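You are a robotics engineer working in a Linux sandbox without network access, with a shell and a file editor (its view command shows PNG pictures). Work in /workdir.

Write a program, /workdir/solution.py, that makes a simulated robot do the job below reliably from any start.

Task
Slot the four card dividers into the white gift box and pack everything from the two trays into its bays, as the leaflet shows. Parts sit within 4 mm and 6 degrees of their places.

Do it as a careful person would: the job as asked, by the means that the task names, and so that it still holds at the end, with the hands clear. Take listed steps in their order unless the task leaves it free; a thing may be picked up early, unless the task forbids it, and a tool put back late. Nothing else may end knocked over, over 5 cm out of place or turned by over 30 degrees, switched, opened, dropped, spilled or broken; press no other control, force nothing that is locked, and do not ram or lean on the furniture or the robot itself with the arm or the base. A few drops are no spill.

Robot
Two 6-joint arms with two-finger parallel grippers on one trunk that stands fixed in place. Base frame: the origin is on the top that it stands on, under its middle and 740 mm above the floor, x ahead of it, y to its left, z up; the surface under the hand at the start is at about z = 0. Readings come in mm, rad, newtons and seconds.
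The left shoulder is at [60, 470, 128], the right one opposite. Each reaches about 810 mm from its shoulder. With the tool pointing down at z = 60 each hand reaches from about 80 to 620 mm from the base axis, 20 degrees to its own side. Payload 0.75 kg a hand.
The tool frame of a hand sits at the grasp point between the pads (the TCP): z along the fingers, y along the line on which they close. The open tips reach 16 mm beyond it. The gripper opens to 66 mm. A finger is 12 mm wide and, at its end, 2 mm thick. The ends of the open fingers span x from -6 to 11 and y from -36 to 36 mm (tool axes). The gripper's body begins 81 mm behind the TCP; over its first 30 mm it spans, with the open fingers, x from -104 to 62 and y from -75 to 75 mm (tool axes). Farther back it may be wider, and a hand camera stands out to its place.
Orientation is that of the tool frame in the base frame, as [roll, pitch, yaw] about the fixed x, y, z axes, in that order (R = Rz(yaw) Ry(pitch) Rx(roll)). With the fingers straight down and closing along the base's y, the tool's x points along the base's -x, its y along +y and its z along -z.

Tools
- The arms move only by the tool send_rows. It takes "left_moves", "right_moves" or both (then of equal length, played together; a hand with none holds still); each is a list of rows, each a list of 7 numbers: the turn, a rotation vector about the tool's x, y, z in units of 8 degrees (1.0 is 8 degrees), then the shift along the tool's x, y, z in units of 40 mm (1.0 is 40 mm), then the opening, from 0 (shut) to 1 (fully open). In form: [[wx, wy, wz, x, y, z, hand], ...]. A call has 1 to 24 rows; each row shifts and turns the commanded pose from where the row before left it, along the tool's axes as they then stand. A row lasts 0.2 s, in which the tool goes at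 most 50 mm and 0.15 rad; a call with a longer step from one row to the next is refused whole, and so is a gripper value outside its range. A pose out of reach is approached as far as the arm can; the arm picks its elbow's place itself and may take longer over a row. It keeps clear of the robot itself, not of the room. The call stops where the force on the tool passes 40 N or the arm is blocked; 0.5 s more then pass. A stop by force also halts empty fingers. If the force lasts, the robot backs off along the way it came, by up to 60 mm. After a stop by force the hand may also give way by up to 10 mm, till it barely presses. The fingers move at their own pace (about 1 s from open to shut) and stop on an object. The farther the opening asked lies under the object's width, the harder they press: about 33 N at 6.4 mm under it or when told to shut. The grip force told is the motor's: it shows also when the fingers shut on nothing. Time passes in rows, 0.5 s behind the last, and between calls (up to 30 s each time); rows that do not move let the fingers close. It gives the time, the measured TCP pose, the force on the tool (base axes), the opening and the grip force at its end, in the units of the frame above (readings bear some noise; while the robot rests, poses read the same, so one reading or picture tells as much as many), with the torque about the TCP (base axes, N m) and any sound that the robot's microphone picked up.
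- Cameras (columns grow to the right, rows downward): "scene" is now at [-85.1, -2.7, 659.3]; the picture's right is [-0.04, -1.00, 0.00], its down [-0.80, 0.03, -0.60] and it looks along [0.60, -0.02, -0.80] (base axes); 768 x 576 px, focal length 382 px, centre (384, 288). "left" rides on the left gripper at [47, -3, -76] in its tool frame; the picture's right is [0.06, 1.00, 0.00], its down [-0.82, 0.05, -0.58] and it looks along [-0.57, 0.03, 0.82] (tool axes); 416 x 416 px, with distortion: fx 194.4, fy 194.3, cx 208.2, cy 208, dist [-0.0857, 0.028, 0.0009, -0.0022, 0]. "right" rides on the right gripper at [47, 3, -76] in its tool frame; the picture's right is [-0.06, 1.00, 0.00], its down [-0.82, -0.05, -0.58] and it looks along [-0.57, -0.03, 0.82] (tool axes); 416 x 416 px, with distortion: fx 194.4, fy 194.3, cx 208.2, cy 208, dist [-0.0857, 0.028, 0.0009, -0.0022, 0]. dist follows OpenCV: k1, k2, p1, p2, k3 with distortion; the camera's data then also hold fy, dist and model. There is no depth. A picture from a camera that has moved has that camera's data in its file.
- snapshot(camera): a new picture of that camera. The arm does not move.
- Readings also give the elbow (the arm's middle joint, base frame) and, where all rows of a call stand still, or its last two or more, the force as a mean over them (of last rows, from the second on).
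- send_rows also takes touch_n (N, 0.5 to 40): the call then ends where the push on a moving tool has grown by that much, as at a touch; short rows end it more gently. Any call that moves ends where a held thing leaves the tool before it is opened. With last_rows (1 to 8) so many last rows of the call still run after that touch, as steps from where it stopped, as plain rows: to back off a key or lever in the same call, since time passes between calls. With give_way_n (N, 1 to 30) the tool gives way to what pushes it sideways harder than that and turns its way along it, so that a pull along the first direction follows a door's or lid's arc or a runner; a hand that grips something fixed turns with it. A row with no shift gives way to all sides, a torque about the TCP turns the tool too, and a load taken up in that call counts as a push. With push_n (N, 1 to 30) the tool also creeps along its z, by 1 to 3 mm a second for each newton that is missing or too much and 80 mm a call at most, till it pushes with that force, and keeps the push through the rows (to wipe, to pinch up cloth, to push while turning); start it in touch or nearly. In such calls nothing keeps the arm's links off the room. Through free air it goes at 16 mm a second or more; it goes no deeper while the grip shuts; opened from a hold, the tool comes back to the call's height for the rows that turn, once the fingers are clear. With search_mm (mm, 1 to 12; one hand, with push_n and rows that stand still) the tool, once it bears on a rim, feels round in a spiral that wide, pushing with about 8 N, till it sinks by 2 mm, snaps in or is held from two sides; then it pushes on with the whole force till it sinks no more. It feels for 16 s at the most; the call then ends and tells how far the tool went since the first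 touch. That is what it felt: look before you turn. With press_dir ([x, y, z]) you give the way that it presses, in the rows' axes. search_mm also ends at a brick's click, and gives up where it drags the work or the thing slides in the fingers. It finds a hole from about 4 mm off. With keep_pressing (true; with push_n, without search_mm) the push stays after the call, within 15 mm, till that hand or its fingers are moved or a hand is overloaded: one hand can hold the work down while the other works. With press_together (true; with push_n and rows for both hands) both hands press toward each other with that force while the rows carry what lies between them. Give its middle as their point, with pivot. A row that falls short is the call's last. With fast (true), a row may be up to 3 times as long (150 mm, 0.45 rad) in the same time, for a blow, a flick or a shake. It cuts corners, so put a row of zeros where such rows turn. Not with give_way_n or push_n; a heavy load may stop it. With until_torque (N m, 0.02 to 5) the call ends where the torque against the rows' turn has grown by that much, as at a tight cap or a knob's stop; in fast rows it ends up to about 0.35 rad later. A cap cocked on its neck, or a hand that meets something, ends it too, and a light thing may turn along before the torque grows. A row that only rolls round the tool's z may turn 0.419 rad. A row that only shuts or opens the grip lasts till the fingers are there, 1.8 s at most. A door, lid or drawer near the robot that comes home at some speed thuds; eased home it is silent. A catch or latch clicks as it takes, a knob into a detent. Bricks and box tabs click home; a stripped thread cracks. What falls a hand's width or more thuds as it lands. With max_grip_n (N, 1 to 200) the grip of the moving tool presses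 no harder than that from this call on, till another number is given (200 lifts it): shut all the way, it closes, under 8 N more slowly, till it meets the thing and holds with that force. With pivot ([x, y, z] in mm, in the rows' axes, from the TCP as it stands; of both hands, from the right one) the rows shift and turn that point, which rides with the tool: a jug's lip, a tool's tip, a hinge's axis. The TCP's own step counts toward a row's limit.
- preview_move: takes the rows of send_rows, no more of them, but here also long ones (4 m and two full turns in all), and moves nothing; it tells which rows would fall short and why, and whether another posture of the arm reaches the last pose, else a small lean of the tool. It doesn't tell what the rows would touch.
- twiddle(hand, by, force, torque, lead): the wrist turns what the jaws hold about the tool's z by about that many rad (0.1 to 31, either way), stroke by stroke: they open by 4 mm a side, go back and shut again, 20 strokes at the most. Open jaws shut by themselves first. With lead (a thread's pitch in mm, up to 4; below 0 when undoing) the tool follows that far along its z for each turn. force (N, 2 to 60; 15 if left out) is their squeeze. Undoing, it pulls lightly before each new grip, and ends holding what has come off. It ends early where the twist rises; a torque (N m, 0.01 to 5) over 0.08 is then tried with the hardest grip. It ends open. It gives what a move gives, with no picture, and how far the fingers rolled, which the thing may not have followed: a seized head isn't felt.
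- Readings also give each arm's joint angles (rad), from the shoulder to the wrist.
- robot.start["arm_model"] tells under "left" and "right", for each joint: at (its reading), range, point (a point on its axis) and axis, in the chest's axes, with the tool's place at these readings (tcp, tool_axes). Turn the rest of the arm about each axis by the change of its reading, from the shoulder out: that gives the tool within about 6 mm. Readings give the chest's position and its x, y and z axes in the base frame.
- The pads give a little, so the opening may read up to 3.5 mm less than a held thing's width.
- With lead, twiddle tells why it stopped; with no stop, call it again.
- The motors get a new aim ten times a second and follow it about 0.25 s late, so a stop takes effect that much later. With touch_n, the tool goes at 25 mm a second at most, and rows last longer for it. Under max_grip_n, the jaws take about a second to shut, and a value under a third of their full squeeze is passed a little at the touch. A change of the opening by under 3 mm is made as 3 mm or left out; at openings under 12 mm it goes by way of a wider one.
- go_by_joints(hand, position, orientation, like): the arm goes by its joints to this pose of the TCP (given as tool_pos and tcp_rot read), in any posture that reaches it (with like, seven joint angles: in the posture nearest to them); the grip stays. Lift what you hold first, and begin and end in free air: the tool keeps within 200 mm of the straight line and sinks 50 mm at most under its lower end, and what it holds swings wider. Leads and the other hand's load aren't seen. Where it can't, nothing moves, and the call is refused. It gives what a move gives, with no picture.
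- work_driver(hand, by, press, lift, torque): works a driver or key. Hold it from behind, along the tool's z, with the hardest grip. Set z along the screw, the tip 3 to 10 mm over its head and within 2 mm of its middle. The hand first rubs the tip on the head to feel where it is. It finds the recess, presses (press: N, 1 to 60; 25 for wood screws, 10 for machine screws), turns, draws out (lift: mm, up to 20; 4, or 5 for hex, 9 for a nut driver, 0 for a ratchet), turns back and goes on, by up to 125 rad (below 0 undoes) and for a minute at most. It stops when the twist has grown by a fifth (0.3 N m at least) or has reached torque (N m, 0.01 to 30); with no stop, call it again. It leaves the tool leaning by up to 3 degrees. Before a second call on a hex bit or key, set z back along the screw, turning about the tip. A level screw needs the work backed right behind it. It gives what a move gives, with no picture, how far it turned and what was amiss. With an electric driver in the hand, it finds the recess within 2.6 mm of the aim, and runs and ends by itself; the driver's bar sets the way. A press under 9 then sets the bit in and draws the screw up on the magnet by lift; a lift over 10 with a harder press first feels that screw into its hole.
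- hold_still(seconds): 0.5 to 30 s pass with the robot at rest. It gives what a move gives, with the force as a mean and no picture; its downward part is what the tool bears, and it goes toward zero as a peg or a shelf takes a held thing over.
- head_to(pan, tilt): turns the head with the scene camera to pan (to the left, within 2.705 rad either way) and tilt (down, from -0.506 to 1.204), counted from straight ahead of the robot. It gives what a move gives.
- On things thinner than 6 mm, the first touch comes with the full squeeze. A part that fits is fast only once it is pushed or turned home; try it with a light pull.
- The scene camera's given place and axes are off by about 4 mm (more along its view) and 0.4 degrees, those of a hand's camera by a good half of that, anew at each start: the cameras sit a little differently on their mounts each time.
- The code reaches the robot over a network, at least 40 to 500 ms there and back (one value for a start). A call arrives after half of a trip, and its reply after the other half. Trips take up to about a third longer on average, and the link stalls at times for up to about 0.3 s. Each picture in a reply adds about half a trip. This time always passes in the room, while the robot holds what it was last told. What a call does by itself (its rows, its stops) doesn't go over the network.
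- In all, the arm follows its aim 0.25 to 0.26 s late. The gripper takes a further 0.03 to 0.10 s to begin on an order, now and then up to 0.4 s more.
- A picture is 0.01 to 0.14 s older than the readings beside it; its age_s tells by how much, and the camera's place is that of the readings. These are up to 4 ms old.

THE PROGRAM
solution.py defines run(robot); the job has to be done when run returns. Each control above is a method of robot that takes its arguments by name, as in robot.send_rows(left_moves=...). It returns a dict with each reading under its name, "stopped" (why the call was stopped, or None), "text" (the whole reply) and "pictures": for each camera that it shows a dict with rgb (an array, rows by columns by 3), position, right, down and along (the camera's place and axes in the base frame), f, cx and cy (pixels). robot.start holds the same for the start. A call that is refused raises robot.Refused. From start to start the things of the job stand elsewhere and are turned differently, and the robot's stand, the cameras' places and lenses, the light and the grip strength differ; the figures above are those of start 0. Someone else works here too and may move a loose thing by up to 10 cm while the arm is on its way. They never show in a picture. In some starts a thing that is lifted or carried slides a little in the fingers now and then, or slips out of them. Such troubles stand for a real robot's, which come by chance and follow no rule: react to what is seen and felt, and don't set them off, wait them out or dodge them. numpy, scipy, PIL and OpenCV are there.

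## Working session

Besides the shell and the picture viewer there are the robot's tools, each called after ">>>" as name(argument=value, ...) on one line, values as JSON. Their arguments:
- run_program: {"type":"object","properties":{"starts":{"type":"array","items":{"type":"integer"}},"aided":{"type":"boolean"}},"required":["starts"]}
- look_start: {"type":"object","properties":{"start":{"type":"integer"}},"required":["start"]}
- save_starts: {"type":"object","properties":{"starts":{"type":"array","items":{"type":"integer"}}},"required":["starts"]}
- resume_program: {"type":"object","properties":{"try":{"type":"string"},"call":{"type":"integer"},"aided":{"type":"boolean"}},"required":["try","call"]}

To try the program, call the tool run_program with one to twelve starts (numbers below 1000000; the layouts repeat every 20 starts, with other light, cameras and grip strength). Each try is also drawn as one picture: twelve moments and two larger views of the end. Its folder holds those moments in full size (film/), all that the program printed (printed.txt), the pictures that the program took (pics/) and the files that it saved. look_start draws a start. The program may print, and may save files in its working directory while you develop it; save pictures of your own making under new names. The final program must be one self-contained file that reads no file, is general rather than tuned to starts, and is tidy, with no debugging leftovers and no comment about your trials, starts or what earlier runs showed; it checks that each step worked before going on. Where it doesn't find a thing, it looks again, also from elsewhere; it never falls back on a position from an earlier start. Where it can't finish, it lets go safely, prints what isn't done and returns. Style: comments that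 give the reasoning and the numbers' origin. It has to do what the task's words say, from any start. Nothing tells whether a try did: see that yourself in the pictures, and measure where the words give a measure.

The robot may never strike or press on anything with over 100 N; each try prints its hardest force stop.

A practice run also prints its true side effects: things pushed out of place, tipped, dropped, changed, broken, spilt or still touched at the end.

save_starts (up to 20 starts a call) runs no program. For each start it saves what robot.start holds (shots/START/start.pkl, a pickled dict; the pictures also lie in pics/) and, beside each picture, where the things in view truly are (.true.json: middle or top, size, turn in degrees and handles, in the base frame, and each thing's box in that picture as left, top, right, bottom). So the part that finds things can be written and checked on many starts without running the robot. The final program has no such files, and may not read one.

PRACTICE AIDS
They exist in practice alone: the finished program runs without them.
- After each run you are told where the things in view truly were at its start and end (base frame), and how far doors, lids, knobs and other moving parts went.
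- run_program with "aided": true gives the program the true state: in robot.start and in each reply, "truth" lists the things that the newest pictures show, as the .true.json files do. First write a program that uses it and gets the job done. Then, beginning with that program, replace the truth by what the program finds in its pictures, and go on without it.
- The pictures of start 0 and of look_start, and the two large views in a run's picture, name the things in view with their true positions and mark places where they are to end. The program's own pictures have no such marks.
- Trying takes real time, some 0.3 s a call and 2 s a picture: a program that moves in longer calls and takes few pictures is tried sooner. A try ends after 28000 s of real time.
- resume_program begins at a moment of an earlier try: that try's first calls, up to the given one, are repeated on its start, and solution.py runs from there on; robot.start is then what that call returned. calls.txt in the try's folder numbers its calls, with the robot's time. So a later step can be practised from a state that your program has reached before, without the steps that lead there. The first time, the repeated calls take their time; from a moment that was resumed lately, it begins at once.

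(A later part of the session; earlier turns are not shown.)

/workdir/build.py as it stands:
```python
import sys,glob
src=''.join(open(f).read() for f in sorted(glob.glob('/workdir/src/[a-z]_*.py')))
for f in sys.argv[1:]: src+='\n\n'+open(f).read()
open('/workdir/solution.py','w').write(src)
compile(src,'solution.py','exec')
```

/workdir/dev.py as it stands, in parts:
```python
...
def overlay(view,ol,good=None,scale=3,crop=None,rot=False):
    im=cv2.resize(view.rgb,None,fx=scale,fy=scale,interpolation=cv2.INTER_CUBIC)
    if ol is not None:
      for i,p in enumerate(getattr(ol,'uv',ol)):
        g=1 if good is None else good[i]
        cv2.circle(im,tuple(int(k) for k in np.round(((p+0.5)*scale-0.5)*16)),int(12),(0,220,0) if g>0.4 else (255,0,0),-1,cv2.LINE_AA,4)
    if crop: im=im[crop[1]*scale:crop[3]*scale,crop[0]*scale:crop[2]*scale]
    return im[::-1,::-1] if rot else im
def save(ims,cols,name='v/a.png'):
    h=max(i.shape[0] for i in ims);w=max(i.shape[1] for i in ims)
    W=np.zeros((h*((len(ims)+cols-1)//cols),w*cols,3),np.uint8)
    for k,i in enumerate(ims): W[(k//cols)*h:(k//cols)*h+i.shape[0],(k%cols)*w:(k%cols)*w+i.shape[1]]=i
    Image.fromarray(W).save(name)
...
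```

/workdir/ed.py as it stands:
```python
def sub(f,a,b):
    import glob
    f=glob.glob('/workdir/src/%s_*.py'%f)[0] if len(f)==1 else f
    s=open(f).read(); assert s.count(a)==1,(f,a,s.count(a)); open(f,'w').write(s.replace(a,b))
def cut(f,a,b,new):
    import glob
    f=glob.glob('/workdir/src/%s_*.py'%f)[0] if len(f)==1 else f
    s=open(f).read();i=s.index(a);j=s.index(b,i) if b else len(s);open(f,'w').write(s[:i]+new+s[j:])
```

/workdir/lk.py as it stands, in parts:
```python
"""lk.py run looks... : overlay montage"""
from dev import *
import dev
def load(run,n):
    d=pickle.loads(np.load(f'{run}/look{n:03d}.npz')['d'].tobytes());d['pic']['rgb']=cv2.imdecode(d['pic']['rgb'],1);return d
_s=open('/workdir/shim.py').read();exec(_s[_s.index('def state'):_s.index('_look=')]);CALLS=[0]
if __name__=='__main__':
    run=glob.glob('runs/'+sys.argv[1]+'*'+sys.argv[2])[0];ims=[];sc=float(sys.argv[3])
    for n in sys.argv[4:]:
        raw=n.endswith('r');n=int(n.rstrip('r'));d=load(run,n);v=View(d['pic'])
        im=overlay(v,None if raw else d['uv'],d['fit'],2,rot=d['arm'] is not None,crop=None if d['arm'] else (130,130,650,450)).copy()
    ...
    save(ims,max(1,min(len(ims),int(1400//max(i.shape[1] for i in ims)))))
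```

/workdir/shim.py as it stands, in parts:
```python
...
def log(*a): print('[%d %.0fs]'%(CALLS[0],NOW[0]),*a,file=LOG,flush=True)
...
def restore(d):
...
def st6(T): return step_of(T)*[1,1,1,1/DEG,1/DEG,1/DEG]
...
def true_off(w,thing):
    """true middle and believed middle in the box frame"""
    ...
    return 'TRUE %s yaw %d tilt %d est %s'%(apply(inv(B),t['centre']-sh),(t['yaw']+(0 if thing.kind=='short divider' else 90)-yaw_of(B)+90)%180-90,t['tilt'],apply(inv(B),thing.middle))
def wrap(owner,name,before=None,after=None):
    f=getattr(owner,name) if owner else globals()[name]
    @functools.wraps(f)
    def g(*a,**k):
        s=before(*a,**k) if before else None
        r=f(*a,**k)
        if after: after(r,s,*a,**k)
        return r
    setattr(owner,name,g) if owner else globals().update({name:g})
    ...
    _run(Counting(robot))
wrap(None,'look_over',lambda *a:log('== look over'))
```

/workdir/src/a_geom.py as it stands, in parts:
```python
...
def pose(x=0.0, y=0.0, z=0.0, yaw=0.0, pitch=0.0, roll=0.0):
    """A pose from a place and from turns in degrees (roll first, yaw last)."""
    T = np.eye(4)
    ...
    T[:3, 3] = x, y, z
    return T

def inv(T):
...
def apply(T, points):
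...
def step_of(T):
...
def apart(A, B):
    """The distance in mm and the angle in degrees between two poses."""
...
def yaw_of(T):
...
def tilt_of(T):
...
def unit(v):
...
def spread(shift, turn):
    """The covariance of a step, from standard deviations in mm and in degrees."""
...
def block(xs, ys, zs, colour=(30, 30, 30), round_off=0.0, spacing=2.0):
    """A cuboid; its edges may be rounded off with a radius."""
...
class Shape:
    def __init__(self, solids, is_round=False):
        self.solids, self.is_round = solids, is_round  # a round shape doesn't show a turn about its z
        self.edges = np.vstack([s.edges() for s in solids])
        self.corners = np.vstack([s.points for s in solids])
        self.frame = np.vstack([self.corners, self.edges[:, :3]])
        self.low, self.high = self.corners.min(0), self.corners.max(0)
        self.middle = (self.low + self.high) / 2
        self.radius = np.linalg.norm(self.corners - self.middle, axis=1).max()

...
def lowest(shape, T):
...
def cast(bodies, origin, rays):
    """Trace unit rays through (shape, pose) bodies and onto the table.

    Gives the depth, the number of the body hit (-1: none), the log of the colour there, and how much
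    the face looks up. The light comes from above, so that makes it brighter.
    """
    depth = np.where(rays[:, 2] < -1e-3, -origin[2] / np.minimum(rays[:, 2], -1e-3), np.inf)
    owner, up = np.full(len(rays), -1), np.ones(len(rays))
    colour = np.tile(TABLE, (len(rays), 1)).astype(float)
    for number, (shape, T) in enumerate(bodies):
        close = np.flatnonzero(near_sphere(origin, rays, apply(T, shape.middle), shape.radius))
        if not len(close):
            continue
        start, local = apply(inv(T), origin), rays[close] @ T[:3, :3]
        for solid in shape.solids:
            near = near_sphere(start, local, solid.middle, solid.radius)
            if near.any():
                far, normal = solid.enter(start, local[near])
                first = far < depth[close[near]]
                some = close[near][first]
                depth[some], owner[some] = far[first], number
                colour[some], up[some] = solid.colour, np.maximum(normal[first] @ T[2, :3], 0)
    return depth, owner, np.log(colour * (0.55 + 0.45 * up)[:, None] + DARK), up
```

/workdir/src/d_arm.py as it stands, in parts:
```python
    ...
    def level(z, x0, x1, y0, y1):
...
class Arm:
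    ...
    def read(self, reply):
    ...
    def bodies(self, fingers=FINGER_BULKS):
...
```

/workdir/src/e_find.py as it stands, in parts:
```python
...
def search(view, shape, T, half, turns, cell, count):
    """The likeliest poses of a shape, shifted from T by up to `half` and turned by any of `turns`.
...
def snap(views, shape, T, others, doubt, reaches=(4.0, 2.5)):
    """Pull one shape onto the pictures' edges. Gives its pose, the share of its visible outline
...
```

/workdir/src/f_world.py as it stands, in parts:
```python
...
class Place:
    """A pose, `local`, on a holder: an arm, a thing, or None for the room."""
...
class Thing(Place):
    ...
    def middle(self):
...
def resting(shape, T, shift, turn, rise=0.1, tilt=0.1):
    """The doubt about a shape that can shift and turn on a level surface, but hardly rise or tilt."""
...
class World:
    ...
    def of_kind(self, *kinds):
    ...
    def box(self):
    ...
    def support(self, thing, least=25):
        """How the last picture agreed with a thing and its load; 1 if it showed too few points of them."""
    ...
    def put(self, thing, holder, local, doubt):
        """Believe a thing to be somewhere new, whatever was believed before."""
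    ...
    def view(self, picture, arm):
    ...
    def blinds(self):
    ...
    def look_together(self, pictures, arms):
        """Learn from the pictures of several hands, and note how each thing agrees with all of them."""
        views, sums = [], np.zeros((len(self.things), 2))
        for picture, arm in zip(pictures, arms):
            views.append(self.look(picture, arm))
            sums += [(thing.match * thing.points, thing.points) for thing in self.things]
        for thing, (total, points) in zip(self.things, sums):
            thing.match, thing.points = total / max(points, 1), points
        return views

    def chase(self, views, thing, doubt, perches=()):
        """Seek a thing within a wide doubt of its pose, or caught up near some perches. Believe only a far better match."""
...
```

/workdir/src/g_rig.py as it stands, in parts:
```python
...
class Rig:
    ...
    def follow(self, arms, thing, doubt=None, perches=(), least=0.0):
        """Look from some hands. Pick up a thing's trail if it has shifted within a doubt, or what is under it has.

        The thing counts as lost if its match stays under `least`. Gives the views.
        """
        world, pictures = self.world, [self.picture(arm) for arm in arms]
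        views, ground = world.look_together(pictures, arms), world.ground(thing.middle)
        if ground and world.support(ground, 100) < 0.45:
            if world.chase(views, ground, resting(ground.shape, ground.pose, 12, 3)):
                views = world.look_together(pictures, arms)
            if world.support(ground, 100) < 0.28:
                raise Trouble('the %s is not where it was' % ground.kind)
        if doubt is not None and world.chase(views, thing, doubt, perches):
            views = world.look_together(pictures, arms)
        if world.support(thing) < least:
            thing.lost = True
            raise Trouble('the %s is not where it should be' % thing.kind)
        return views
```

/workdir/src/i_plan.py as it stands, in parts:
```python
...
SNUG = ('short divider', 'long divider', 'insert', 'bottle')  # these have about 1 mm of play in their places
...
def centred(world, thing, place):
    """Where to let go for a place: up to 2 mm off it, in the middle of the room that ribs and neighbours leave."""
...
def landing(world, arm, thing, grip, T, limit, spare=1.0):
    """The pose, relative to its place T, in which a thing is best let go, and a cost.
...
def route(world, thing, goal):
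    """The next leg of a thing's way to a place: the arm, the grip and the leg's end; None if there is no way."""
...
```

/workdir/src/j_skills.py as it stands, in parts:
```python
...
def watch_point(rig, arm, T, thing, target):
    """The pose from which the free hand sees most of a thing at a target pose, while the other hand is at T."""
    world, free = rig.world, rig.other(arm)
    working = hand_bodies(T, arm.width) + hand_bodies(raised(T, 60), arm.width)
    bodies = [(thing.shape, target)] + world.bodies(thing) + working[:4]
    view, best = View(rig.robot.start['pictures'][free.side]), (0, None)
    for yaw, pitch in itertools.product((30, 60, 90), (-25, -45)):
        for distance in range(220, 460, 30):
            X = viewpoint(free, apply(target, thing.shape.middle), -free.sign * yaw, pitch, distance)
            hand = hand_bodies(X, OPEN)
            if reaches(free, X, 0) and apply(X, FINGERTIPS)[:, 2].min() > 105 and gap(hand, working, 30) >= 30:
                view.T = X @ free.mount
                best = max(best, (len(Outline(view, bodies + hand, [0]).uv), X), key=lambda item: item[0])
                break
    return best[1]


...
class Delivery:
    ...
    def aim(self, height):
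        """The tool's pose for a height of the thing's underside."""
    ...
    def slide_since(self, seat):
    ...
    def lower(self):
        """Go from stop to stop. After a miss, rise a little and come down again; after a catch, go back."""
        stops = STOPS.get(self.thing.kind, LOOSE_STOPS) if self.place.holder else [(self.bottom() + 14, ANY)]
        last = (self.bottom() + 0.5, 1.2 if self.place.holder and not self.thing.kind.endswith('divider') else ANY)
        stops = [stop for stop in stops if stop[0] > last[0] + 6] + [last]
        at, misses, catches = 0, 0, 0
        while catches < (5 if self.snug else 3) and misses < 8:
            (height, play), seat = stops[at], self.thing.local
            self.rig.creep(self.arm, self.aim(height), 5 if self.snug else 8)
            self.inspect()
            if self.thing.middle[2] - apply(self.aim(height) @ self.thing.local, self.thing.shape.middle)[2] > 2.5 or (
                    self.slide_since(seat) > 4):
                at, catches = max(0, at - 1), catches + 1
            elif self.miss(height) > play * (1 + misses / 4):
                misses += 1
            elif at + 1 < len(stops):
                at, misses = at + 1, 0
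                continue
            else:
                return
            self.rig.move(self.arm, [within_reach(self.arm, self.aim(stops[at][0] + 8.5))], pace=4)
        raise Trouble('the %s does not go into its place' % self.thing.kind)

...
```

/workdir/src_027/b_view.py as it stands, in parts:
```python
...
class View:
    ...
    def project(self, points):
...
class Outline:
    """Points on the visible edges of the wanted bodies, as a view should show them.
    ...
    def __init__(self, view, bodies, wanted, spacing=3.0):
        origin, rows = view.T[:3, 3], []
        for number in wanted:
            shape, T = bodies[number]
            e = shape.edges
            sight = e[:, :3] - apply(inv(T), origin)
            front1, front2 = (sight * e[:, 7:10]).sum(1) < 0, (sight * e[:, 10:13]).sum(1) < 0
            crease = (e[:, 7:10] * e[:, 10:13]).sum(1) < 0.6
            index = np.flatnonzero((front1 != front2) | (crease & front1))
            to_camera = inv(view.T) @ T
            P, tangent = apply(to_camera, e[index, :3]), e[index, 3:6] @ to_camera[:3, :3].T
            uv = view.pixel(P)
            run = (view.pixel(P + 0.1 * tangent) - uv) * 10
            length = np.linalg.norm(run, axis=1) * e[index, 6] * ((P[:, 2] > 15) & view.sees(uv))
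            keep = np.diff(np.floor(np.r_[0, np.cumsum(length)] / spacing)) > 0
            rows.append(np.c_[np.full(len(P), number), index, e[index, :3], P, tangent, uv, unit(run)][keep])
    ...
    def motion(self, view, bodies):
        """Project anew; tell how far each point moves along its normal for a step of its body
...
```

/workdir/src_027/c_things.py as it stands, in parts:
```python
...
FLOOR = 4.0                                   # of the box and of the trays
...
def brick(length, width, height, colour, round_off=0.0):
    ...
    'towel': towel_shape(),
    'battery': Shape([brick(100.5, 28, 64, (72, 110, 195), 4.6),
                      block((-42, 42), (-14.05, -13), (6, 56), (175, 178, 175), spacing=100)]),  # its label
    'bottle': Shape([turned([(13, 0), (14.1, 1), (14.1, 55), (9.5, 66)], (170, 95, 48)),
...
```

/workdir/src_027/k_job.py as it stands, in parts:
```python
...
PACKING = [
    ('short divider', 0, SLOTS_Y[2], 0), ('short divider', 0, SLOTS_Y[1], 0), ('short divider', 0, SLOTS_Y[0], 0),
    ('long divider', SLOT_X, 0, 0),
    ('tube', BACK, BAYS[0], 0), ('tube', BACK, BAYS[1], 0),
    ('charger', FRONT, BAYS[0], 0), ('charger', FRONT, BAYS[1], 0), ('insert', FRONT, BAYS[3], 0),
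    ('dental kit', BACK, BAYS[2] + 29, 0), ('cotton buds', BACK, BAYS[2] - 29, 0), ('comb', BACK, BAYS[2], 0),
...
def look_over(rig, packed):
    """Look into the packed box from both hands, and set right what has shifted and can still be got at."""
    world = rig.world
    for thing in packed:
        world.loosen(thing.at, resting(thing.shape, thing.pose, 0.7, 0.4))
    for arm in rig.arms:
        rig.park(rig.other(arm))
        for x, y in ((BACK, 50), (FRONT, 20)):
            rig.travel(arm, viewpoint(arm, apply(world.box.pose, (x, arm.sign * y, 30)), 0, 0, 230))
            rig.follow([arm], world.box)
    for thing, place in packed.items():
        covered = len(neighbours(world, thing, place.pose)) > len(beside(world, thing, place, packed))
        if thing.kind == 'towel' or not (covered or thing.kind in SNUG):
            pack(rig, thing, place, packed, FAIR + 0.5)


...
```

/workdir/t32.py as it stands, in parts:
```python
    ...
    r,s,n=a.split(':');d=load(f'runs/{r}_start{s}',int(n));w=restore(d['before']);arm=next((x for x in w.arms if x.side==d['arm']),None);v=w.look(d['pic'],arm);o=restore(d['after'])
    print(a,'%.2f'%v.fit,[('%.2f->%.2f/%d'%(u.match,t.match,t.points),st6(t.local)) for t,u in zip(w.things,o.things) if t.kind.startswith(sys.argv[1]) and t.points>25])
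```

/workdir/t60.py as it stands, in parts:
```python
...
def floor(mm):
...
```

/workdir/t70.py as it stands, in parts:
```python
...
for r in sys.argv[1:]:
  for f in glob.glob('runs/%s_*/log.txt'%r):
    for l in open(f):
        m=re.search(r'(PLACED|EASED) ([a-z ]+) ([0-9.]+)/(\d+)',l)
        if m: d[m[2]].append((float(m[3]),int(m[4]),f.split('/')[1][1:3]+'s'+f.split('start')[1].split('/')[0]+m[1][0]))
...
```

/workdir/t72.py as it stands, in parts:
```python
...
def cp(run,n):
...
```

```bash
cd /workdir && cat > e52.py <<'E'
from ed import *
sub('j','''"""The pose from which the free hand sees most of a thing at a target pose, while the other hand is at T."""''',
'''"""The pose from which the free hand best tells the height of a thing at a target, while the other hand is at T."""''')
sub('j',"""                best = max(best, (len(Outline(view, bodies + hand, [0]).uv), X), key=lambda item: item[0])
""","""                by_height = Outline(view, bodies + hand, [0]).motion(view, bodies)[0][:, 2]
                best = max(best, (np.abs(by_height).sum(), X), key=lambda item: item[0])
""")
cut('j',"            if self.thing.middle[2] - apply(self.aim(height)","                at, catches = max(0, at - 1)",'''            short = self.thing.middle[2] - apply(self.aim(height) @ self.thing.local, self.thing.shape.middle)[2]
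            # Past its last edge a snug thing can't catch; if it stays short there, it is already on the floor.
            if short > 2.5 * (1 + catches * (self.snug and height == last[0])) or self.slide_since(seat) > 4:
''')
sub('k',"""            rig.follow([arm], world.box)
""","""            views = rig.follow([arm], world.box)
            for thing in packed:
                if thing.kind not in SNUG and world.support(thing, 60) < 0.45:
                    world.chase(views, thing, resting(thing.shape, thing.pose, 4, 4))
""")
E
python3 e52.py && python3 build.py shim.py && cat > t73.py <<'E'
"""replay the looks after let_go / ease / look_over with the current chase"""
from lk import *
import re
exec(_s[_s.index('NAMES='):_s.index('def wrap')]) if 0 else None
s=open('shim.py').read();exec(s[s.index('NAMES='):s.index('def wrap')]);TRUTH=[None]
for run in sys.argv[1:]:
  for d in sorted(glob.glob('runs/%s*'%run)):
    L=open(d+'/log.txt').read().split('\n');over=False
    for i,l in enumerate(L):
        m=re.search(r'(PLACED|EASED) ([a-z ]+) ([0-9.]+)/(\d+)',l);over|='== look over' in l
        if m:
            tag=l.split(']')[0];ns=[int(x.split()[3]) for x in L[max(0,i-9):i] if x.startswith(tag+']') and x.split()[2]=='look']
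            if not ns: continue
            D=[load(d,n) for n in ns];k=2 if len(D)>1 and D[0]['arm']!=D[1]['arm'] else 1;D=D[:k]
            w=restore(D[0]['before']);arms=[next(a for a in w.arms if a.side==x['arm']) for x in D];TRUTH[0]=D[-1]['truth']
            t=max(w.of_kind(m[2]),key=lambda t:np.trace(w.doubt[t.at:t.at+2,t.at:t.at+2]))
            if t.holder is not w.box: continue
            P=[x['pic'] for x in D];v=w.look_together(P,arms);T0=t.pose;m0=t.match
            if w.chase(v,t,resting(t.shape,t.pose,4,4,.3,.4),[t.pose]):
                w.look_together(P,arms);print(d[5:],ns[0],m[1],t.kind,'%.2f->%.2f'%(m0,t.match),st6(inv(T0)@t.pose).round(1),true_off(w,t))
        elif over and l.split()[2:3]==['look'] and 'scene' not in l:
            n=int(l.split()[3]);D=load(d,n);w=restore(D['before']);arm=next(a for a in w.arms if a.side==D['arm']);v=w.look_together([D['pic']],[arm]);TRUTH[0]=D['truth']
            for t in w.things:
                if t.holder is w.box and t.kind not in SNUG and w.support(t,60)<0.45:
                    T0=t.pose;r=w.chase(v,t,resting(t.shape,t.pose,4,4))
                    if r: print(d[5:],n,'OVER',t.kind,'%.2f/%d'%(t.match,t.points),st6(inv(T0)@t.pose).round(1),true_off(w,t))
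E
export OMP_NUM_THREADS=1 OPENBLAS_NUM_THREADS=1; (python3 t73.py 027 > o0.txt 2>&1 &  python3 t73.py 025 > o1.txt 2>&1; wait); cat o0.txt o1.txt | sed -E 's/ +/ /g' | cut -c1-200
```

```text
027_start21 430 OVER battery 0.29/84 [ 0.1 -5.6 -0.1 -0.1 0.1 0.6] TRUE [ 32.64 -77.33 35.98] yaw 0 tilt 0 est [ 33.74 -82.64 35.69]
027_start22 142 PLACED tube 0.39->0.53 [-0.6 -2.4 -0. 0.4 -0.2 3.1] TRUE [ 33.79 101.76 17.98] yaw 4 tilt 2 est [ 33.37 100.72 17.56]
027_start22 146 EASED tube 0.23->0.62 [-1.2 -8.7 0.7 0. -0.2 1. ] TRUE [ 32.62 100.84 18.2 ] yaw 5 tilt 2 est [31.82 99.96 18.51]
027_start22 152 EASED tube 0.31->0.62 [-0. -7.4 0.1 -0.2 0.1 -1.6] TRUE [34.37 99.93 18.38] yaw 5 tilt 2 est [32.07 99.95 20.58]
027_start22 158 EASED tube 0.31->0.72 [-0.1 -8.1 0.1 0.1 -0. -0.9] TRUE [34.43 99.91 18.45] yaw 5 tilt 2 est [32.42 99.88 20.02]
027_start22 164 EASED tube 0.28->0.67 [ 0.2 -8.3 0.2 -0.4 -0.1 -0.8] TRUE [33.32 99.96 18.51] yaw 5 tilt 2 est [32.9 99.77 19.72]
027_start22 170 EASED tube 0.24->0.70 [ 0.5 -6.3 -0.4 0.7 0.3 -1.5] TRUE [33.33 99.96 18.57] yaw 5 tilt 2 est [32.88 99.62 19.68]
027_start22 176 EASED tube 0.26->0.72 [ 0.2 -8.9 -0.7 0.4 -0. -1.1] TRUE [ 34.19 100. 18.58] yaw 5 tilt 2 est [33.66 99.81 18.88]
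027_start22 182 EASED tube 0.36->0.74 [ 0.2 -5.8 -0.5 -0.4 0. -5. ] TRUE [34.25 99.98 18.6 ] yaw 5 tilt 2 est [33.87 99.44 18.63]
027_start22 188 EASED tube 0.28->0.54 [-0.1 -7.4 -0.6 -0.4 -0. -1.3] TRUE [ 34.22 102.98 19.63] yaw 6 tilt 16 est [ 33.58 101.38 19.03]
027_start22 478 OVER tube 0.29/94 [ 0. -6.2 -0.2 0. 0.1 -2.7] TRUE [ 34.55 100.2 18.45] yaw 6 tilt 2 est [33.7 99.86 17.85]
027_start22 477 EASED tube 0.32->0.72 [ 0.1 -6.2 0.2 0.1 0.1 -2.8] TRUE [ 34.54 100.21 18.52] yaw 6 tilt 2 est [33.8 99.87 18.29]
027_start22 484 OVER tube 0.25/93 [ 0.1 -6.5 -0.1 0.1 0. -1.9] TRUE [ 34.61 100.2 18.59] yaw 6 tilt 2 est [ 33.42 100.11 19.13]
027_start22 483 EASED tube 0.30->0.69 [-0. -6.6 -0.1 -0.1 0.2 -1.9] TRUE [ 34.62 100.2 18.66] yaw 6 tilt 2 est [ 33.36 100. 19.23]
027_start23 135 PLACED tube 0.33->0.87 [-1.2 -4.1 -0.4 0.3 -0.6 3.4] TRUE [ 30.54 101.55 17.62] yaw 3 tilt 2 est [ 30.89 102.12 17.21]
027_start23 156 EASED tube 0.51->0.74 [-0.2 -4.1 -0.2 0.1 -0.2 -5. ] TRUE [32.02 53.58 17.55] yaw 1 tilt 2 est [31.75 54.36 17.78]
027_start24 417 OVER battery 0.31/85 [-0.2 -1.9 -0. 0.1 -0.2 1. ] TRUE [ 32.97 -78.43 35.85] yaw 0 tilt 0 est [ 33.44 -82.29 35.47]
025_start0 226 PLACED dental kit 0.63->0.74 [ 0.3 0.1 -0.5 0.3 -0.5 -0. ] 
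025_start9 244 PLACED dental kit 0.71->0.70 [ 0.4 -0. -0.6 -0.5 -0.2 -0. ] 
```

```bash
cd /workdir && python3 - <<'E'
from ed import *
sub('k',"""            views = rig.follow([arm], world.box)
            for thing in packed:
                if thing.kind not in SNUG and world.support(thing, 60) < 0.45:
                    world.chase(views, thing, resting(thing.shape, thing.pose, 4, 4))
""","""            rig.follow([arm], world.box)
""")
sub('g',"its match stays under `least`. Gives the views.","its match stays under `least`.")
sub('g',"""            views = world.look_together(pictures, arms)
        if world.support(thing) < least:""","""            world.look_together(pictures, arms)
        if world.support(thing) < least:""")
sub('g',"        return views\n","")
E
grep -A14 "== look over" runs/027_start24/log.txt | cut -c1-160; grep "FINAL battery" runs/027_*/log.txt; grep "PLACED battery" runs/027_start24/log.txt;  export OMP_NUM_THREADS=1 OPENBLAS_NUM_THREADS=1; rm -f v/a.png; python3 lk.py 027 start24 1.65 416 417 418 419
```

```text
[1382 2400s] == look over
[1385 2410s] look 415 left fit 0.76 innov 0.3 0.15 
[1385 2410s]  follow box 0.75/489 on 0.75 TRUE [ 0.  0. 31.] yaw 0 tilt 0 est [ 0. -0. 31.]
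[1387 2412s] look 416 left fit 0.80 innov 0.5 0.14 
[1387 2412s]  follow box 0.82/477 on 0.80 TRUE [ 0.  0. 31.] yaw 0 tilt 0 est [-0. -0. 31.]
[1390 2421s] look 417 right fit 0.81 innov 0.2 0.10 tea:0.08
[1390 2421s]  follow box 0.83/331 on 0.77 TRUE [-0. -0. 31.] yaw 0 tilt 0 est [-0. -0. 31.]
[1392 2425s] look 418 right fit 0.79 innov 0.3 0.16 
[1392 2425s]  follow box 0.83/437 on 0.78 TRUE [-0. -0. 31.] yaw 0 tilt 0 est [ 0. -0. 31.]
[1392 2425s] route 2.2 s None
[1392 2425s] TROUBLE no hand can take the battery to its place
[1396 2434s] look 419 scene fit 0.80 innov 0.3 0.05 
[1399 2437s] look 420 scene fit 0.81 innov 0.1 0.02 
[1399 2437s] FINAL box [0. 0. 0. 0. 0. 0.] 0.78
[1399 2437s] FINAL dental kit [32.7 18.7  4.7 -0.5  0.7 -0.7] 0.00
runs/027_start21/log.txt:[1393 2331s] FINAL battery [  34.  -109.5    3.3   -0.1    0.3   -0.5] 0.90
runs/027_start21/log.txt:[1393 2331s] FINAL battery [ 33.6 -77.7   3.7  -0.9   0.1  -0.3] 0.36
runs/027_start22/log.txt:[1686 2870s] FINAL battery [  34.3 -109.3    3.1   -0.2    0.5   -0.6] 0.92
runs/027_start22/log.txt:[1686 2870s] FINAL battery [ 32.1 -78.3   3.4  -0.5   0.   -0.4] 0.41
runs/027_start23/log.txt:[1409 2550s] FINAL battery [  34.3 -108.5    3.7   -0.4    0.3   -1. ] 0.94
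runs/027_start23/log.txt:[1409 2550s] FINAL battery [ 33.4 -77.4   3.8  -0.1   0.    0. ] 0.49
runs/027_start24/log.txt:[1399 2437s] FINAL battery [  33.6 -109.1    3.8   -0.4    0.4   -0.3] 0.95
runs/027_start24/log.txt:[1399 2437s] FINAL battery [ 33.7 -80.6   3.5  -1.1   0.   -0.8] 0.48
runs/027_start26/log.txt:[1482 2278s] FINAL battery [  34.8 -110.     3.1   -0.1    0.6   -1. ] 0.90
runs/027_start26/log.txt:[1482 2278s] FINAL battery [ 34.5 -83.7   3.2  -5.7  -0.1   0.2] 0.78
runs/027_start27/log.txt:[1424 2514s] FINAL battery [  34.3 -109.1    3.2   -0.3    0.3   -0.5] 0.92
runs/027_start27/log.txt:[1424 2514s] FINAL battery [ 33.4 -79.9   3.7  -3.7   0.7   0.1] 0.64
runs/027_start28/log.txt:[1460 2982s] FINAL battery [ 34.1 -78.3   3.8  -0.3  -0.1  -0.1] 0.44
runs/027_start28/log.txt:[1460 2982s] FINAL battery [  34.4 -108.5    3.5   -0.3    0.5   -0.3] 0.96
runs/027_start29/log.txt:[1415 2337s] FINAL battery [  34.7 -109.6    3.3   -0.5    0.3   -0.4] 0.89
runs/027_start29/log.txt:[1415 2337s] FINAL battery [ 34.4 -78.    3.8  -0.6  -0.2  -0.3] 0.47
[1151 2034s] PLACED battery 0.93/113 [-0.1  0.2 -0.1 -0.   0.   0.2]
[1193 2102s] PLACED battery 0.81/168 [-0.2  0.6 -0.2 -0.1  0.2  0.4]
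[1222 2151s] PLACED battery 0.90/111 [-1.3  0.3 -0.1 -0.   0.  -0. ]
[1263 2218s] PLACED battery 0.64/138 [ 0.3 -1.3 -0.1  0.   0.  -0.8]
```

View /workdir/v/a.png

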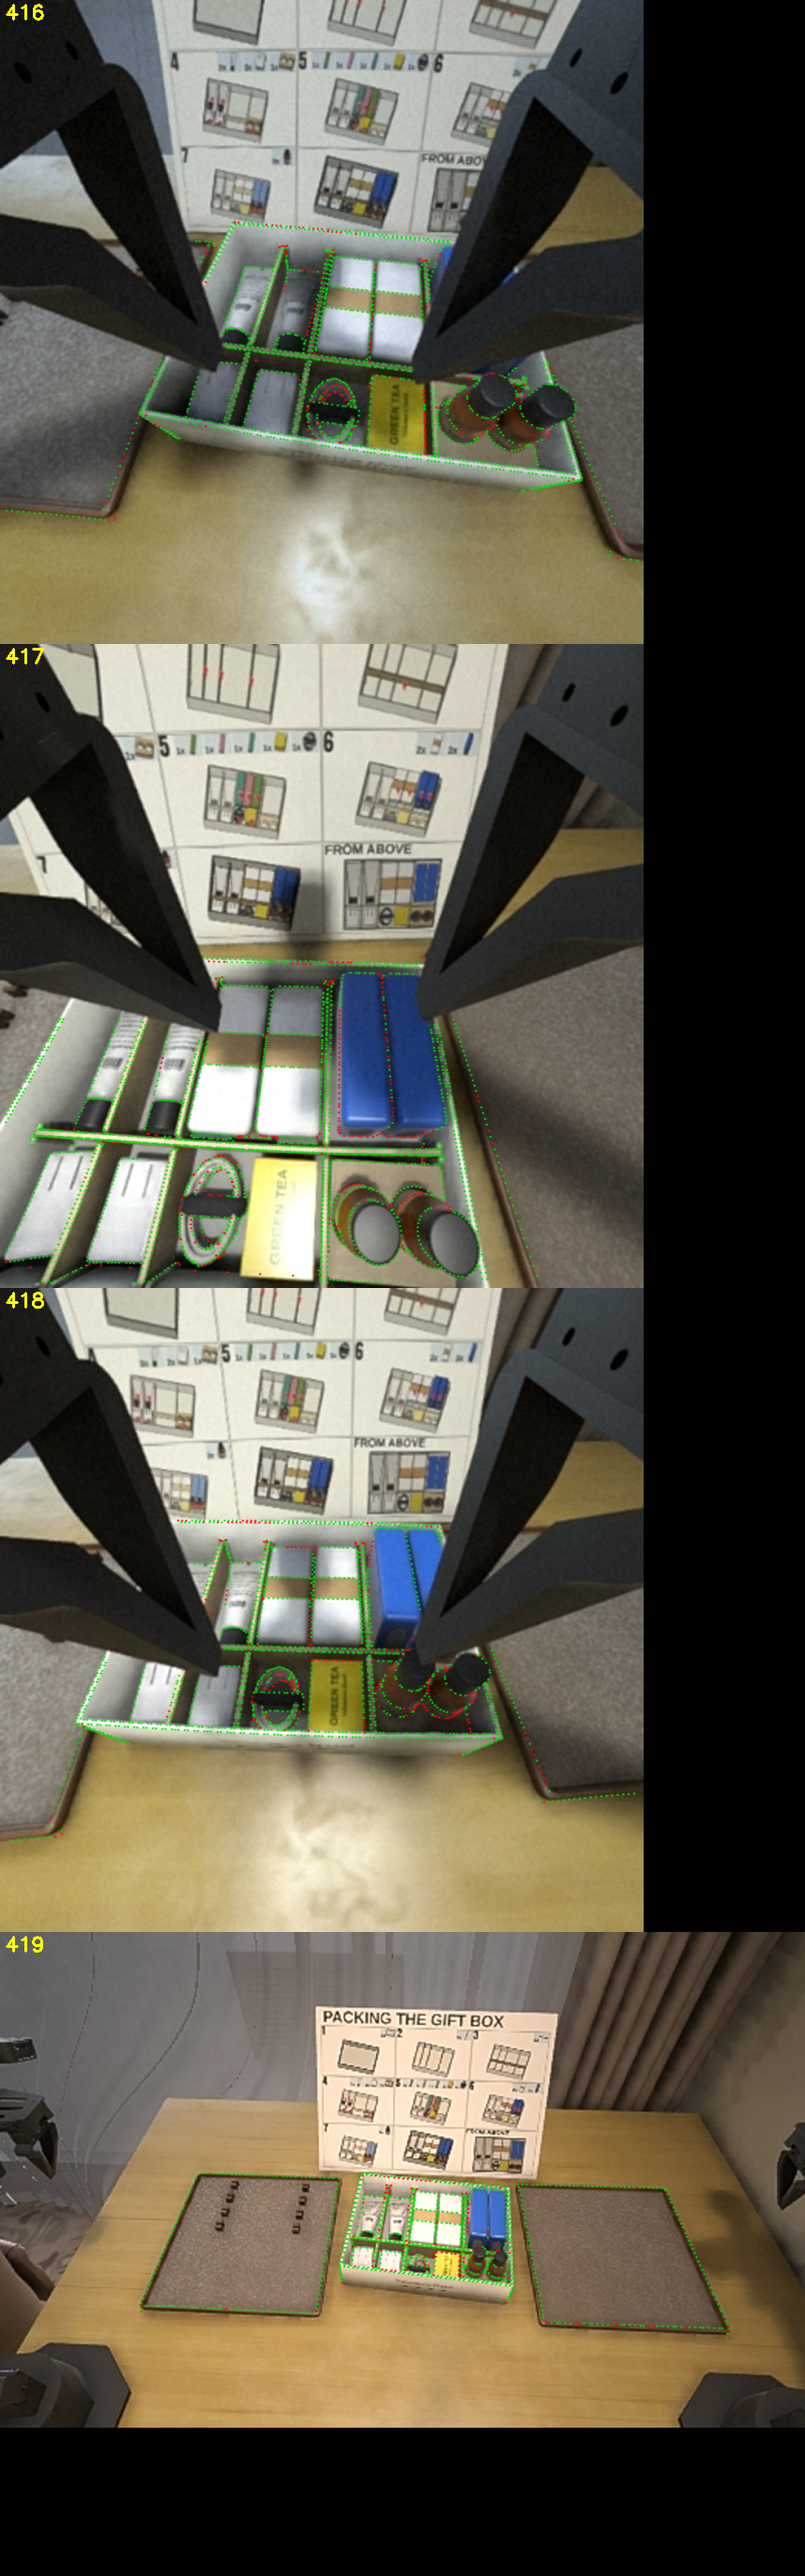

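```bash
cd /workdir && cat > t74.py <<'E'
from lk import *
ims=[]
for run,n in (('027_start24',415),('027_start24',417),('027_start24',418),('027_start24',419),('027_start26',None),('027_start27',None)):
    if n is None: n=len(glob.glob('runs/%s/look*.npz'%run))-1
    d=load('runs/'+run,n);w=restore(d['after']);arm=next((x for x in w.arms if x.side==d['arm']),None);v=w.view(d['pic'],arm)
    c=v.project(apply(w.box.pose,(33,-80,50))).astype(int);h=60 if arm else 30
    c=np.clip(c,h,np.array(v.rgb.shape[1::-1])-h)
    ims.append(overlay(v,None,None,3 if arm else 6,crop=(c[0]-h,c[1]-h,c[0]+h,c[1]+h),rot=arm is not None))
save(ims,3)
E
export OMP_NUM_THREADS=1 OPENBLAS_NUM_THREADS=1; rm -f v/a.png; python3 t74.py
```

```text
(no output)
```

View /workdir/v/a.png

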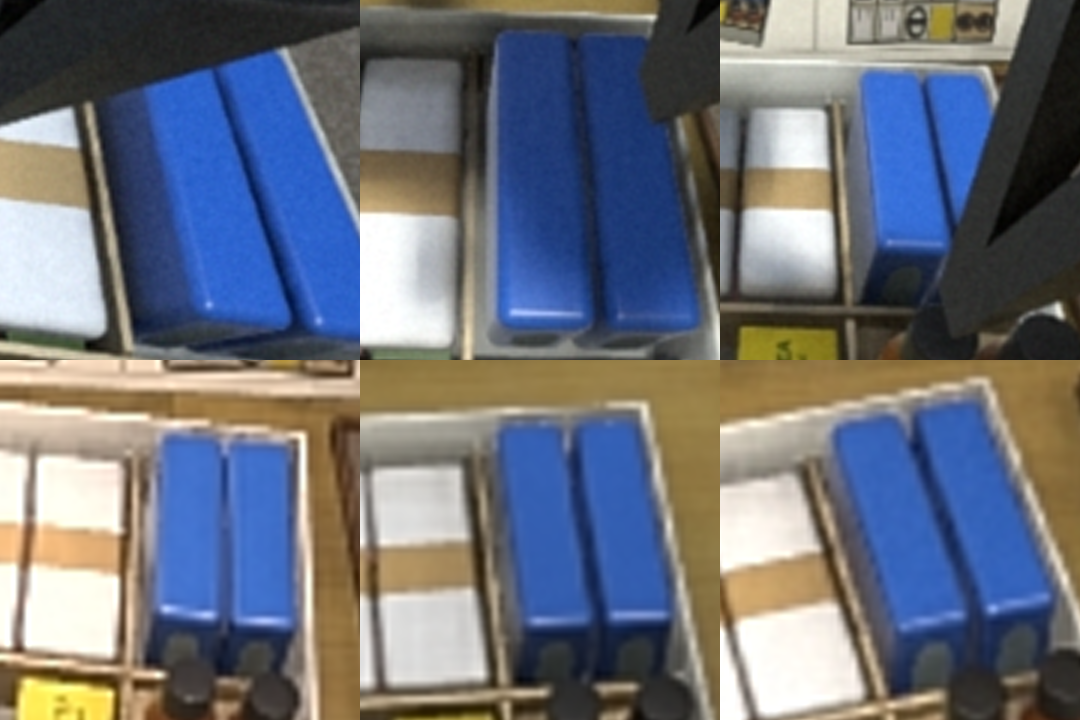

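```bash
cd /workdir && cat > e53.py <<'E'
from ed import *
sub('a','''    def __init__(self, solids, is_round=False):
        self.solids, self.is_round = solids, is_round  # a round shape doesn't show a turn about its z
''','''    """A round shape doesn't show a turn about its z. A glossy face mirrors what lies behind it, and so
    vanishes, when it is seen at a grazing angle: one whose sine is under `gloss`."""

    def __init__(self, solids, is_round=False, gloss=0.0):
        self.solids, self.is_round, self.gloss = solids, is_round, gloss
''')
sub('a',"first = far < depth[close[near]]","first = (far < depth[close[near]]) & ((normal * local[near]).sum(1) < -shape.gloss)")
sub('b',"""            sight = e[:, :3] - apply(inv(T), origin)
            front1, front2 = (sight * e[:, 7:10]).sum(1) < 0, (sight * e[:, 10:13]).sum(1) < 0
""","""            sight = unit(e[:, :3] - apply(inv(T), origin))
            front1, front2 = ((sight * e[:, k:k + 3]).sum(1) < -shape.gloss for k in (7, 10))
""")
sub('c',"""    'battery': Shape([brick(100.5, 28, 64, (72, 110, 195), 4.6),
                      block((-42, 42), (-14.05, -13), (6, 56), (175, 178, 175), spacing=100)]),  # its label""",
"""    'battery': Shape([block((-42, 42), (-14.05, -13), (6, 56), (175, 178, 175), spacing=100),  # its label
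                      brick(100.5, 28, 64, (72, 110, 195), 4.6)], gloss=0.2),""")
E
python3 e53.py; cat > t75.py <<'E'
from lk import *
import collections
res=collections.defaultdict(list)
for d in sorted(glob.glob('runs/027_*'))[int(sys.argv[1])::2]:
    N=len(glob.glob(d+'/look*.npz'))
    for n in list(range(2,22,2))+list(range(N-90,N,2))+[N-1,N-3]:
        D=load(d,n);w=restore(D['after']);arm=next((x for x in w.arms if x.side==D['arm']),None);v=w.view(D['pic'],arm);tr=D['truth']
        tr=tr['things'] if isinstance(tr,dict) else tr or []
        b=[t for t in tr if t['name']=='white gift box']
        if not b: continue
        sh=(b[0]['centre']-w.box.middle)*[1,1,0]
        for t in w.of_kind('battery'):
            c=[x for x in tr if x['name']=='spare battery' and np.linalg.norm(x['centre']-sh-t.middle)<10]
            if not c or isinstance(t.holder,Arm): continue
            T=pose(*(c[0]['centre']-sh)[:2],w.level(t.shape,t.pose),yaw_of(t.pose)) if t.holder is w.box else t.pose
            s=unit(apply(inv(T),v.T[:3,3])-t.shape.middle);row=[]
            for g in (0,0.12,0.2,0.3):
                t.shape.gloss=g;X,m,k=snap([v],t.shape,T,w.bodies(t)+w.blinds(),resting(t.shape,T,2,2));row+=[m,step_of(inv(T)@X)[1]]
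            if k>40: res[int(t.holder is w.box),round(np.clip(s[1],-.4,.4)/.08)*.08].append(row)
for k in sorted(res): print('%d %.2f'%k,len(res[k]),np.mean(res[k],0))
E
export OMP_NUM_THREADS=1 OPENBLAS_NUM_THREADS=1; (python3 t75.py 0 > o0.txt 2>&1 &  python3 t75.py 1 > o1.txt 2>&1; wait); paste o0.txt o1.txt | sed -E 's/ +/ /g' | cut -c1-200
```

```text
0 -0.40 33 [ 0.81 -0.01 0.81 0.03 0.8 0.3 0.78 0.55]	0 -0.40 33 [0.81 0.07 0.81 0.07 0.8 0.36 0.78 0.64]
0 -0.32 3 [ 0.77 0.01 0.76 0.01 0.72 -0.02 0.79 0.08]	0 -0.32 3 [ 0.64 -0. 0.64 0.01 0.58 -0.01 0.79 0.46]
0 -0.16 2 [ 0.77 -0.07 0.9 -0.13 0.9 -0.13 0.88 -0.13]	0 -0.16 3 [ 0.7 -0.11 0.94 -0.09 0.94 -0.09 0.92 -0.09]
0 -0.08 8 [ 0.74 0.03 0.85 -0.19 0.82 -0.23 0.79 -0.21]	0 -0.08 2 [ 0.63 0.2 0.94 -0.44 0.94 -0.44 0.93 -0.45]
0 0.00 20 [ 0.88 0.01 0.88 0.01 0.85 -0. 0.85 0. ]	0 0.00 31 [ 0.9 0. 0.9 0. 0.86 -0.05 0.86 -0.06]
0 0.08 5 [ 0.84 -0.03 0.85 0.04 0.85 0.06 0.85 0.15]	0 0.08 1 [ 0.91 -0.01 0.91 -0.01 0.91 -0.01 0.91 -0.01]
0 0.16 4 [ 0.67 -0.24 0.94 -0.17 0.94 -0.17 0.88 -0.16]	0 0.16 5 [ 0.64 -0.22 0.93 -0.16 0.93 -0.16 0.89 -0.15]
1 -0.16 6 [0.72 0.87 0.29 0.81 0.31 0.77 0.3 0.77]	1 0.00 34 [0.57 0.34 0.72 0.45 0.73 0.46 0.73 0.42]
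1 0.00 35 [0.53 0.23 0.61 0.45 0.61 0.45 0.62 0.45]	1 0.16 43 [ 0.73 -0.25 0.89 -0.23 0.8 -0.45 0.81 -0.48]
1 0.08 8 [ 0.5 -0.7 0.8 0.43 0.61 0.44 0.62 0.39]	1 0.24 17 [ 0.86 0.09 0.88 0.1 0.91 0.07 0.76 -0.31]
1 0.16 36 [ 0.73 -0.15 0.83 -0.23 0.75 -0.28 0.74 -0.34]	1 0.32 11 [ 0.78 0.15 0.79 -0.07 0.79 -0.06 0.67 -0.03]
1 0.24 12 [ 0.81 0.19 0.83 0.22 0.86 0.07 0.77 -0.17]	1 0.40 38 [0.81 0.46 0.81 0.5 0.86 0.51 0.82 0.49]
1 0.32 2 [ 0.87 -0.01 0.89 -0.16 0.86 -0.54 0.83 -0.61]	
1 0.40 64 [0.74 0.28 0.74 0.31 0.76 0.31 0.75 0.31]	
```

```bash
cd /workdir && sed -i 's/gloss=0.2)/gloss=0.12)/' src/c_things.py; sed -e 's/            if k>40: res/            if k>40 and row[0]-row[2]>0.2: print(d,n,D["arm"],st6(t.local),s,k,np.array(row))\n            if k>40: res/' -e '$d' t75.py > t76.py; export OMP_NUM_THREADS=1 OPENBLAS_NUM_THREADS=1; python3 t76.py 0 | cut -c1-220
```

```text
runs/027_start24 18 left [-74.49  51.19   4.26  -0.03   0.2   -0.2 ] [0.68 0.09 0.73] 64 [ 0.75 -0.09  0.5  -0.12  0.52 -0.05  0.58  0.4 ]
runs/027_start24 385 right [ 33.27 -79.01   3.79  -0.01   0.05  -0.83] [-0.63 -0.14  0.77] 43 [0.8  0.22 0.28 0.41 0.31 0.32 0.3  0.33]
runs/027_start24 387 right [  33.09 -108.5     3.63   -0.33    0.34    0.28] [-0.66  0.    0.75] 90 [0.69 0.59 0.49 0.64 0.49 0.64 0.49 0.54]
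runs/027_start24 387 right [ 33.17 -79.01   3.77   0.01   0.08  -0.78] [-0.66 -0.15  0.74] 43 [0.69 1.15 0.23 1.21 0.26 1.17 0.25 1.21]
runs/027_start24 389 right [ 33.07 -79.04   3.76   0.03   0.11  -0.73] [-0.65 -0.14  0.74] 48 [0.74 1.52 0.25 1.28 0.3  1.21 0.24 1.26]
runs/027_start24 391 right [  32.93 -108.35    3.62   -0.36    0.36    0.2 ] [-0.69  0.    0.73] 93 [0.79 0.87 0.49 0.91 0.49 0.91 0.47 0.78]
runs/027_start24 391 right [ 33.03 -79.06   3.79   0.04   0.13  -0.69] [-0.68 -0.15  0.72] 51 [0.62 1.12 0.28 1.48 0.29 1.42 0.3  1.39]
runs/027_start24 393 right [  32.89 -108.3     3.64   -0.35    0.37    0.15] [-0.74  0.01  0.68] 112 [0.64 0.6  0.4  0.36 0.4  0.36 0.4  0.77]
runs/027_start24 393 right [ 33.   -79.04   3.8    0.04   0.14  -0.63] [-0.73 -0.16  0.67] 66 [0.61 2.17 0.19 1.37 0.18 1.36 0.2  1.27]
runs/027_start24 395 right [ 33.16 -79.3    3.75  -0.     0.11  -0.49] [-0.62 -0.13  0.77] 101 [ 0.85 -0.93  0.5  -0.91  0.51 -0.85  0.49 -0.85]
runs/027_start28 447 right [  34.44 -108.12    3.49   -0.23    0.43   -0.43] [-0.63  0.15  0.77] 105 [ 0.84  0.15  0.53 -0.32  0.54 -0.48  0.54 -0.79]
```

```bash
cd /workdir && python3 build.py shim.py; cat > t77.py <<'E'
"""plans for all steps, from true layouts"""
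from t72 import *
for run in sys.argv[1:]:
    w,done=cp(run,0);out=[]
    for n,(kind,x,y,z) in enumerate(PACKING):
        place=Place(w.box,pose(x,y,FLOOR+z));thing=min((t for t in w.of_kind(kind) if t not in done),key=lambda t:apart(t.pose,w.box.pose)[0]);s=kind[:5]
        for leg in range(3):
            goal=centred(w,thing,place);r=route(w,thing,goal)
            if r is None: s+=' NONE';break
            arm,grip,stop=r;s+=' '+arm.side[0]
            if stop is goal:
                c,rel=landing(w,arm,thing,grip,goal.pose,75);s+='%d'%round(lowest(thing.shape,rel))+('r%dp%d'%tuple(st6(rel)[3:5].round()) if tilt_of(rel)>1 else '');break
            s+='(%d,%d)'%stop.spot;w.put(thing,stop.holder,stop.local,spread(1,1))
        w.put(thing,w.box,place.local,spread(1,1));done.append(thing);out.append(s)
    print(run,st6(w.box.pose)[[0,1,5]].round(),'|'.join(out),flush=True)
E
export OMP_NUM_THREADS=1 OPENBLAS_NUM_THREADS=1; (python3 t77.py 027_start2{0,1,2,3,4} > o0.txt 2>&1 &  python3 t77.py 027_start2{5,6,7,9} 025_start1{1,5} > o1.txt 2>&1; wait); cat o0.txt o1.txt
```

```text
027_start20 [376. -22.  12.] short l(0,81) r0|short l0|short l0|long  l0|tube r(135,0) l24r8p0|tube r19|charg l23r8p0|charg l19|inser l(135,0) r0|denta r0r20p0|cotto r0r-20p0|comb r10|cable l(135,0) r1r20p0|tea r0r-8p0|towel r1r16p0|towel r3r0p-15|batte l(135,0) r9|batte l(135,0) r13|bottl r0|bottl r0
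027_start21 [339. -43.  -2.] short l(0,81) r0|short l0|short l0|long  l0|tube r(135,0) l24r8p0|tube r17|charg l23r8p0|charg l19|inser l(135,0) r0|denta r0r20p0|cotto r0r-20p0|comb r5r0p5|cable l(135,0) r1r20p0|tea r0r-8p0|towel r0r12p0|towel r3r0p-15|batte l(135,0) r9|batte l(135,0) r13|bottl r0|bottl r0
027_start22 [324. -38.   0.] short l(0,34) r0|short l0|short l0|long  l0|tube r(135,0) l24r8p0|tube r15|charg l23r8p0|charg l19|inser l(135,0) r0|denta r0r20p0|cotto r0r-20p0|comb r5r0p5|cable l(135,0) r1r20p0|tea r0r-8p0|towel r0r12p0|towel r3r0p-15|batte l(135,0) r9|batte l(135,0) r13|bottl r0|bottl r0
027_start23 [337. -71.  -5.] short l(0,81) r0|short l0|short l0|long  l0|tube r27r8p0|tube r15|charg l23r8p0|charg l19|inser l(135,0) r0|denta r0r20p0|cotto r0r-20p0|comb r5r0p5|cable l(135,0) r1r20p0|tea r0r-8p0|towel r0r12p0|towel r3r0p-15|batte l(135,0) r9|batte l(135,0) r13|bottl r0|bottl r0
027_start24 [361. -39.  -5.] short l(0,34) r0|short l0|short l0|long  l0|tube r(135,0) l24r8p0|tube r19|charg l23r8p0|charg l19|inser l(135,0) r0|denta r0r20p0|cotto r0r-20p0|comb r5r0p5|cable l(135,0) r1r20p0|tea r0r-8p0|towel r0r12p0|towel r3r0p-15|batte l(135,0) r9|batte l(135,0) r13|bottl r0|bottl r0
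027_start25 [329. -40.   1.] short l(0,34) r0|short l0|short l0|long  l0|tube r(135,0) l24r8p0|tube r17|charg l23r8p0|charg l19|inser l(135,0) r0|denta r0r20p0|cotto r0r-20p0|comb r5r0p5|cable l(135,0) r1r20p0|tea r0r-8p0|towel r0r12p0|towel r3r0p-15|batte l(135,0) r9|batte l(135,0) r13|bottl r0|bottl r0
027_start26 [326. -43.  -3.] short l(0,34) r0|short l0|short l0|long  l0|tube r(135,0) l24r8p0|tube r17|charg l23r8p0|charg l19|inser l(135,0) r0|denta r0r20p0|cotto r0r-20p0|comb r5r0p5|cable l(135,0) r1r20p0|tea r0r-8p0|towel r0r12p0|towel r3r0p-15|batte l(135,0) r9|batte l(135,0) r13|bottl r0|bottl r0
027_start27 [335. -37.   5.] short l(0,34) r0|short l0|short l0|long  l0|tube r(135,0) l24r8p0|tube r17|charg l23r8p0|charg l19|inser l(135,0) r0|denta r0r20p0|cotto r0r-20p0|comb r5r0p5|cable l(135,0) r1r20p0|tea r0r-8p0|towel r0r12p0|towel r3r0p-15|batte l(135,0) r9|batte l(135,0) r13|bottl r0|bottl r0
027_start29 [330. -40.   0.] short l(0,34) r0|short l0|short l0|long  l0|tube r(135,0) l24r8p0|tube r17|charg l23r8p0|charg l19|inser l(135,0) r0|denta r0r20p0|cotto r0r-20p0|comb r5r0p5|cable l(135,0) r1r20p0|tea r0r-8p0|towel r0r12p0|towel r3r0p-15|batte l(135,0) r9|batte l(135,0) r13|bottl r0|bottl r0
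025_start11 [316. -73.  -3.] short l(0,81) r0|short l0|short l0|long  l0|tube r26r8p0|tube r15|charg l23r8p0|charg l19|inser l(135,0) r0|denta r0r20p0|cotto r0r-20p0|comb r5r0p5|cable l(135,0) r1r20p0|tea r0r-8p0|towel r0r12p0|towel r3r0p-15|batte l(135,0) r9|batte l(135,0) r13|bottl r0|bottl r0
025_start15 [314. -81.   1.] short l(0,81) r0|short l0|short l0|long  l0|tube r24r8p0|tube r15|charg l23r8p0|charg l19|inser l(135,0) r0|denta r0r20p0|cotto r0r-20p0|comb r5r0p-5|cable l(135,0) r1r20p0|tea r0r-8p0|towel r0r12p0|towel r3r0p-15|batte l(135,0) r9|batte l(135,0) r13|bottl r0|bottl r0
```

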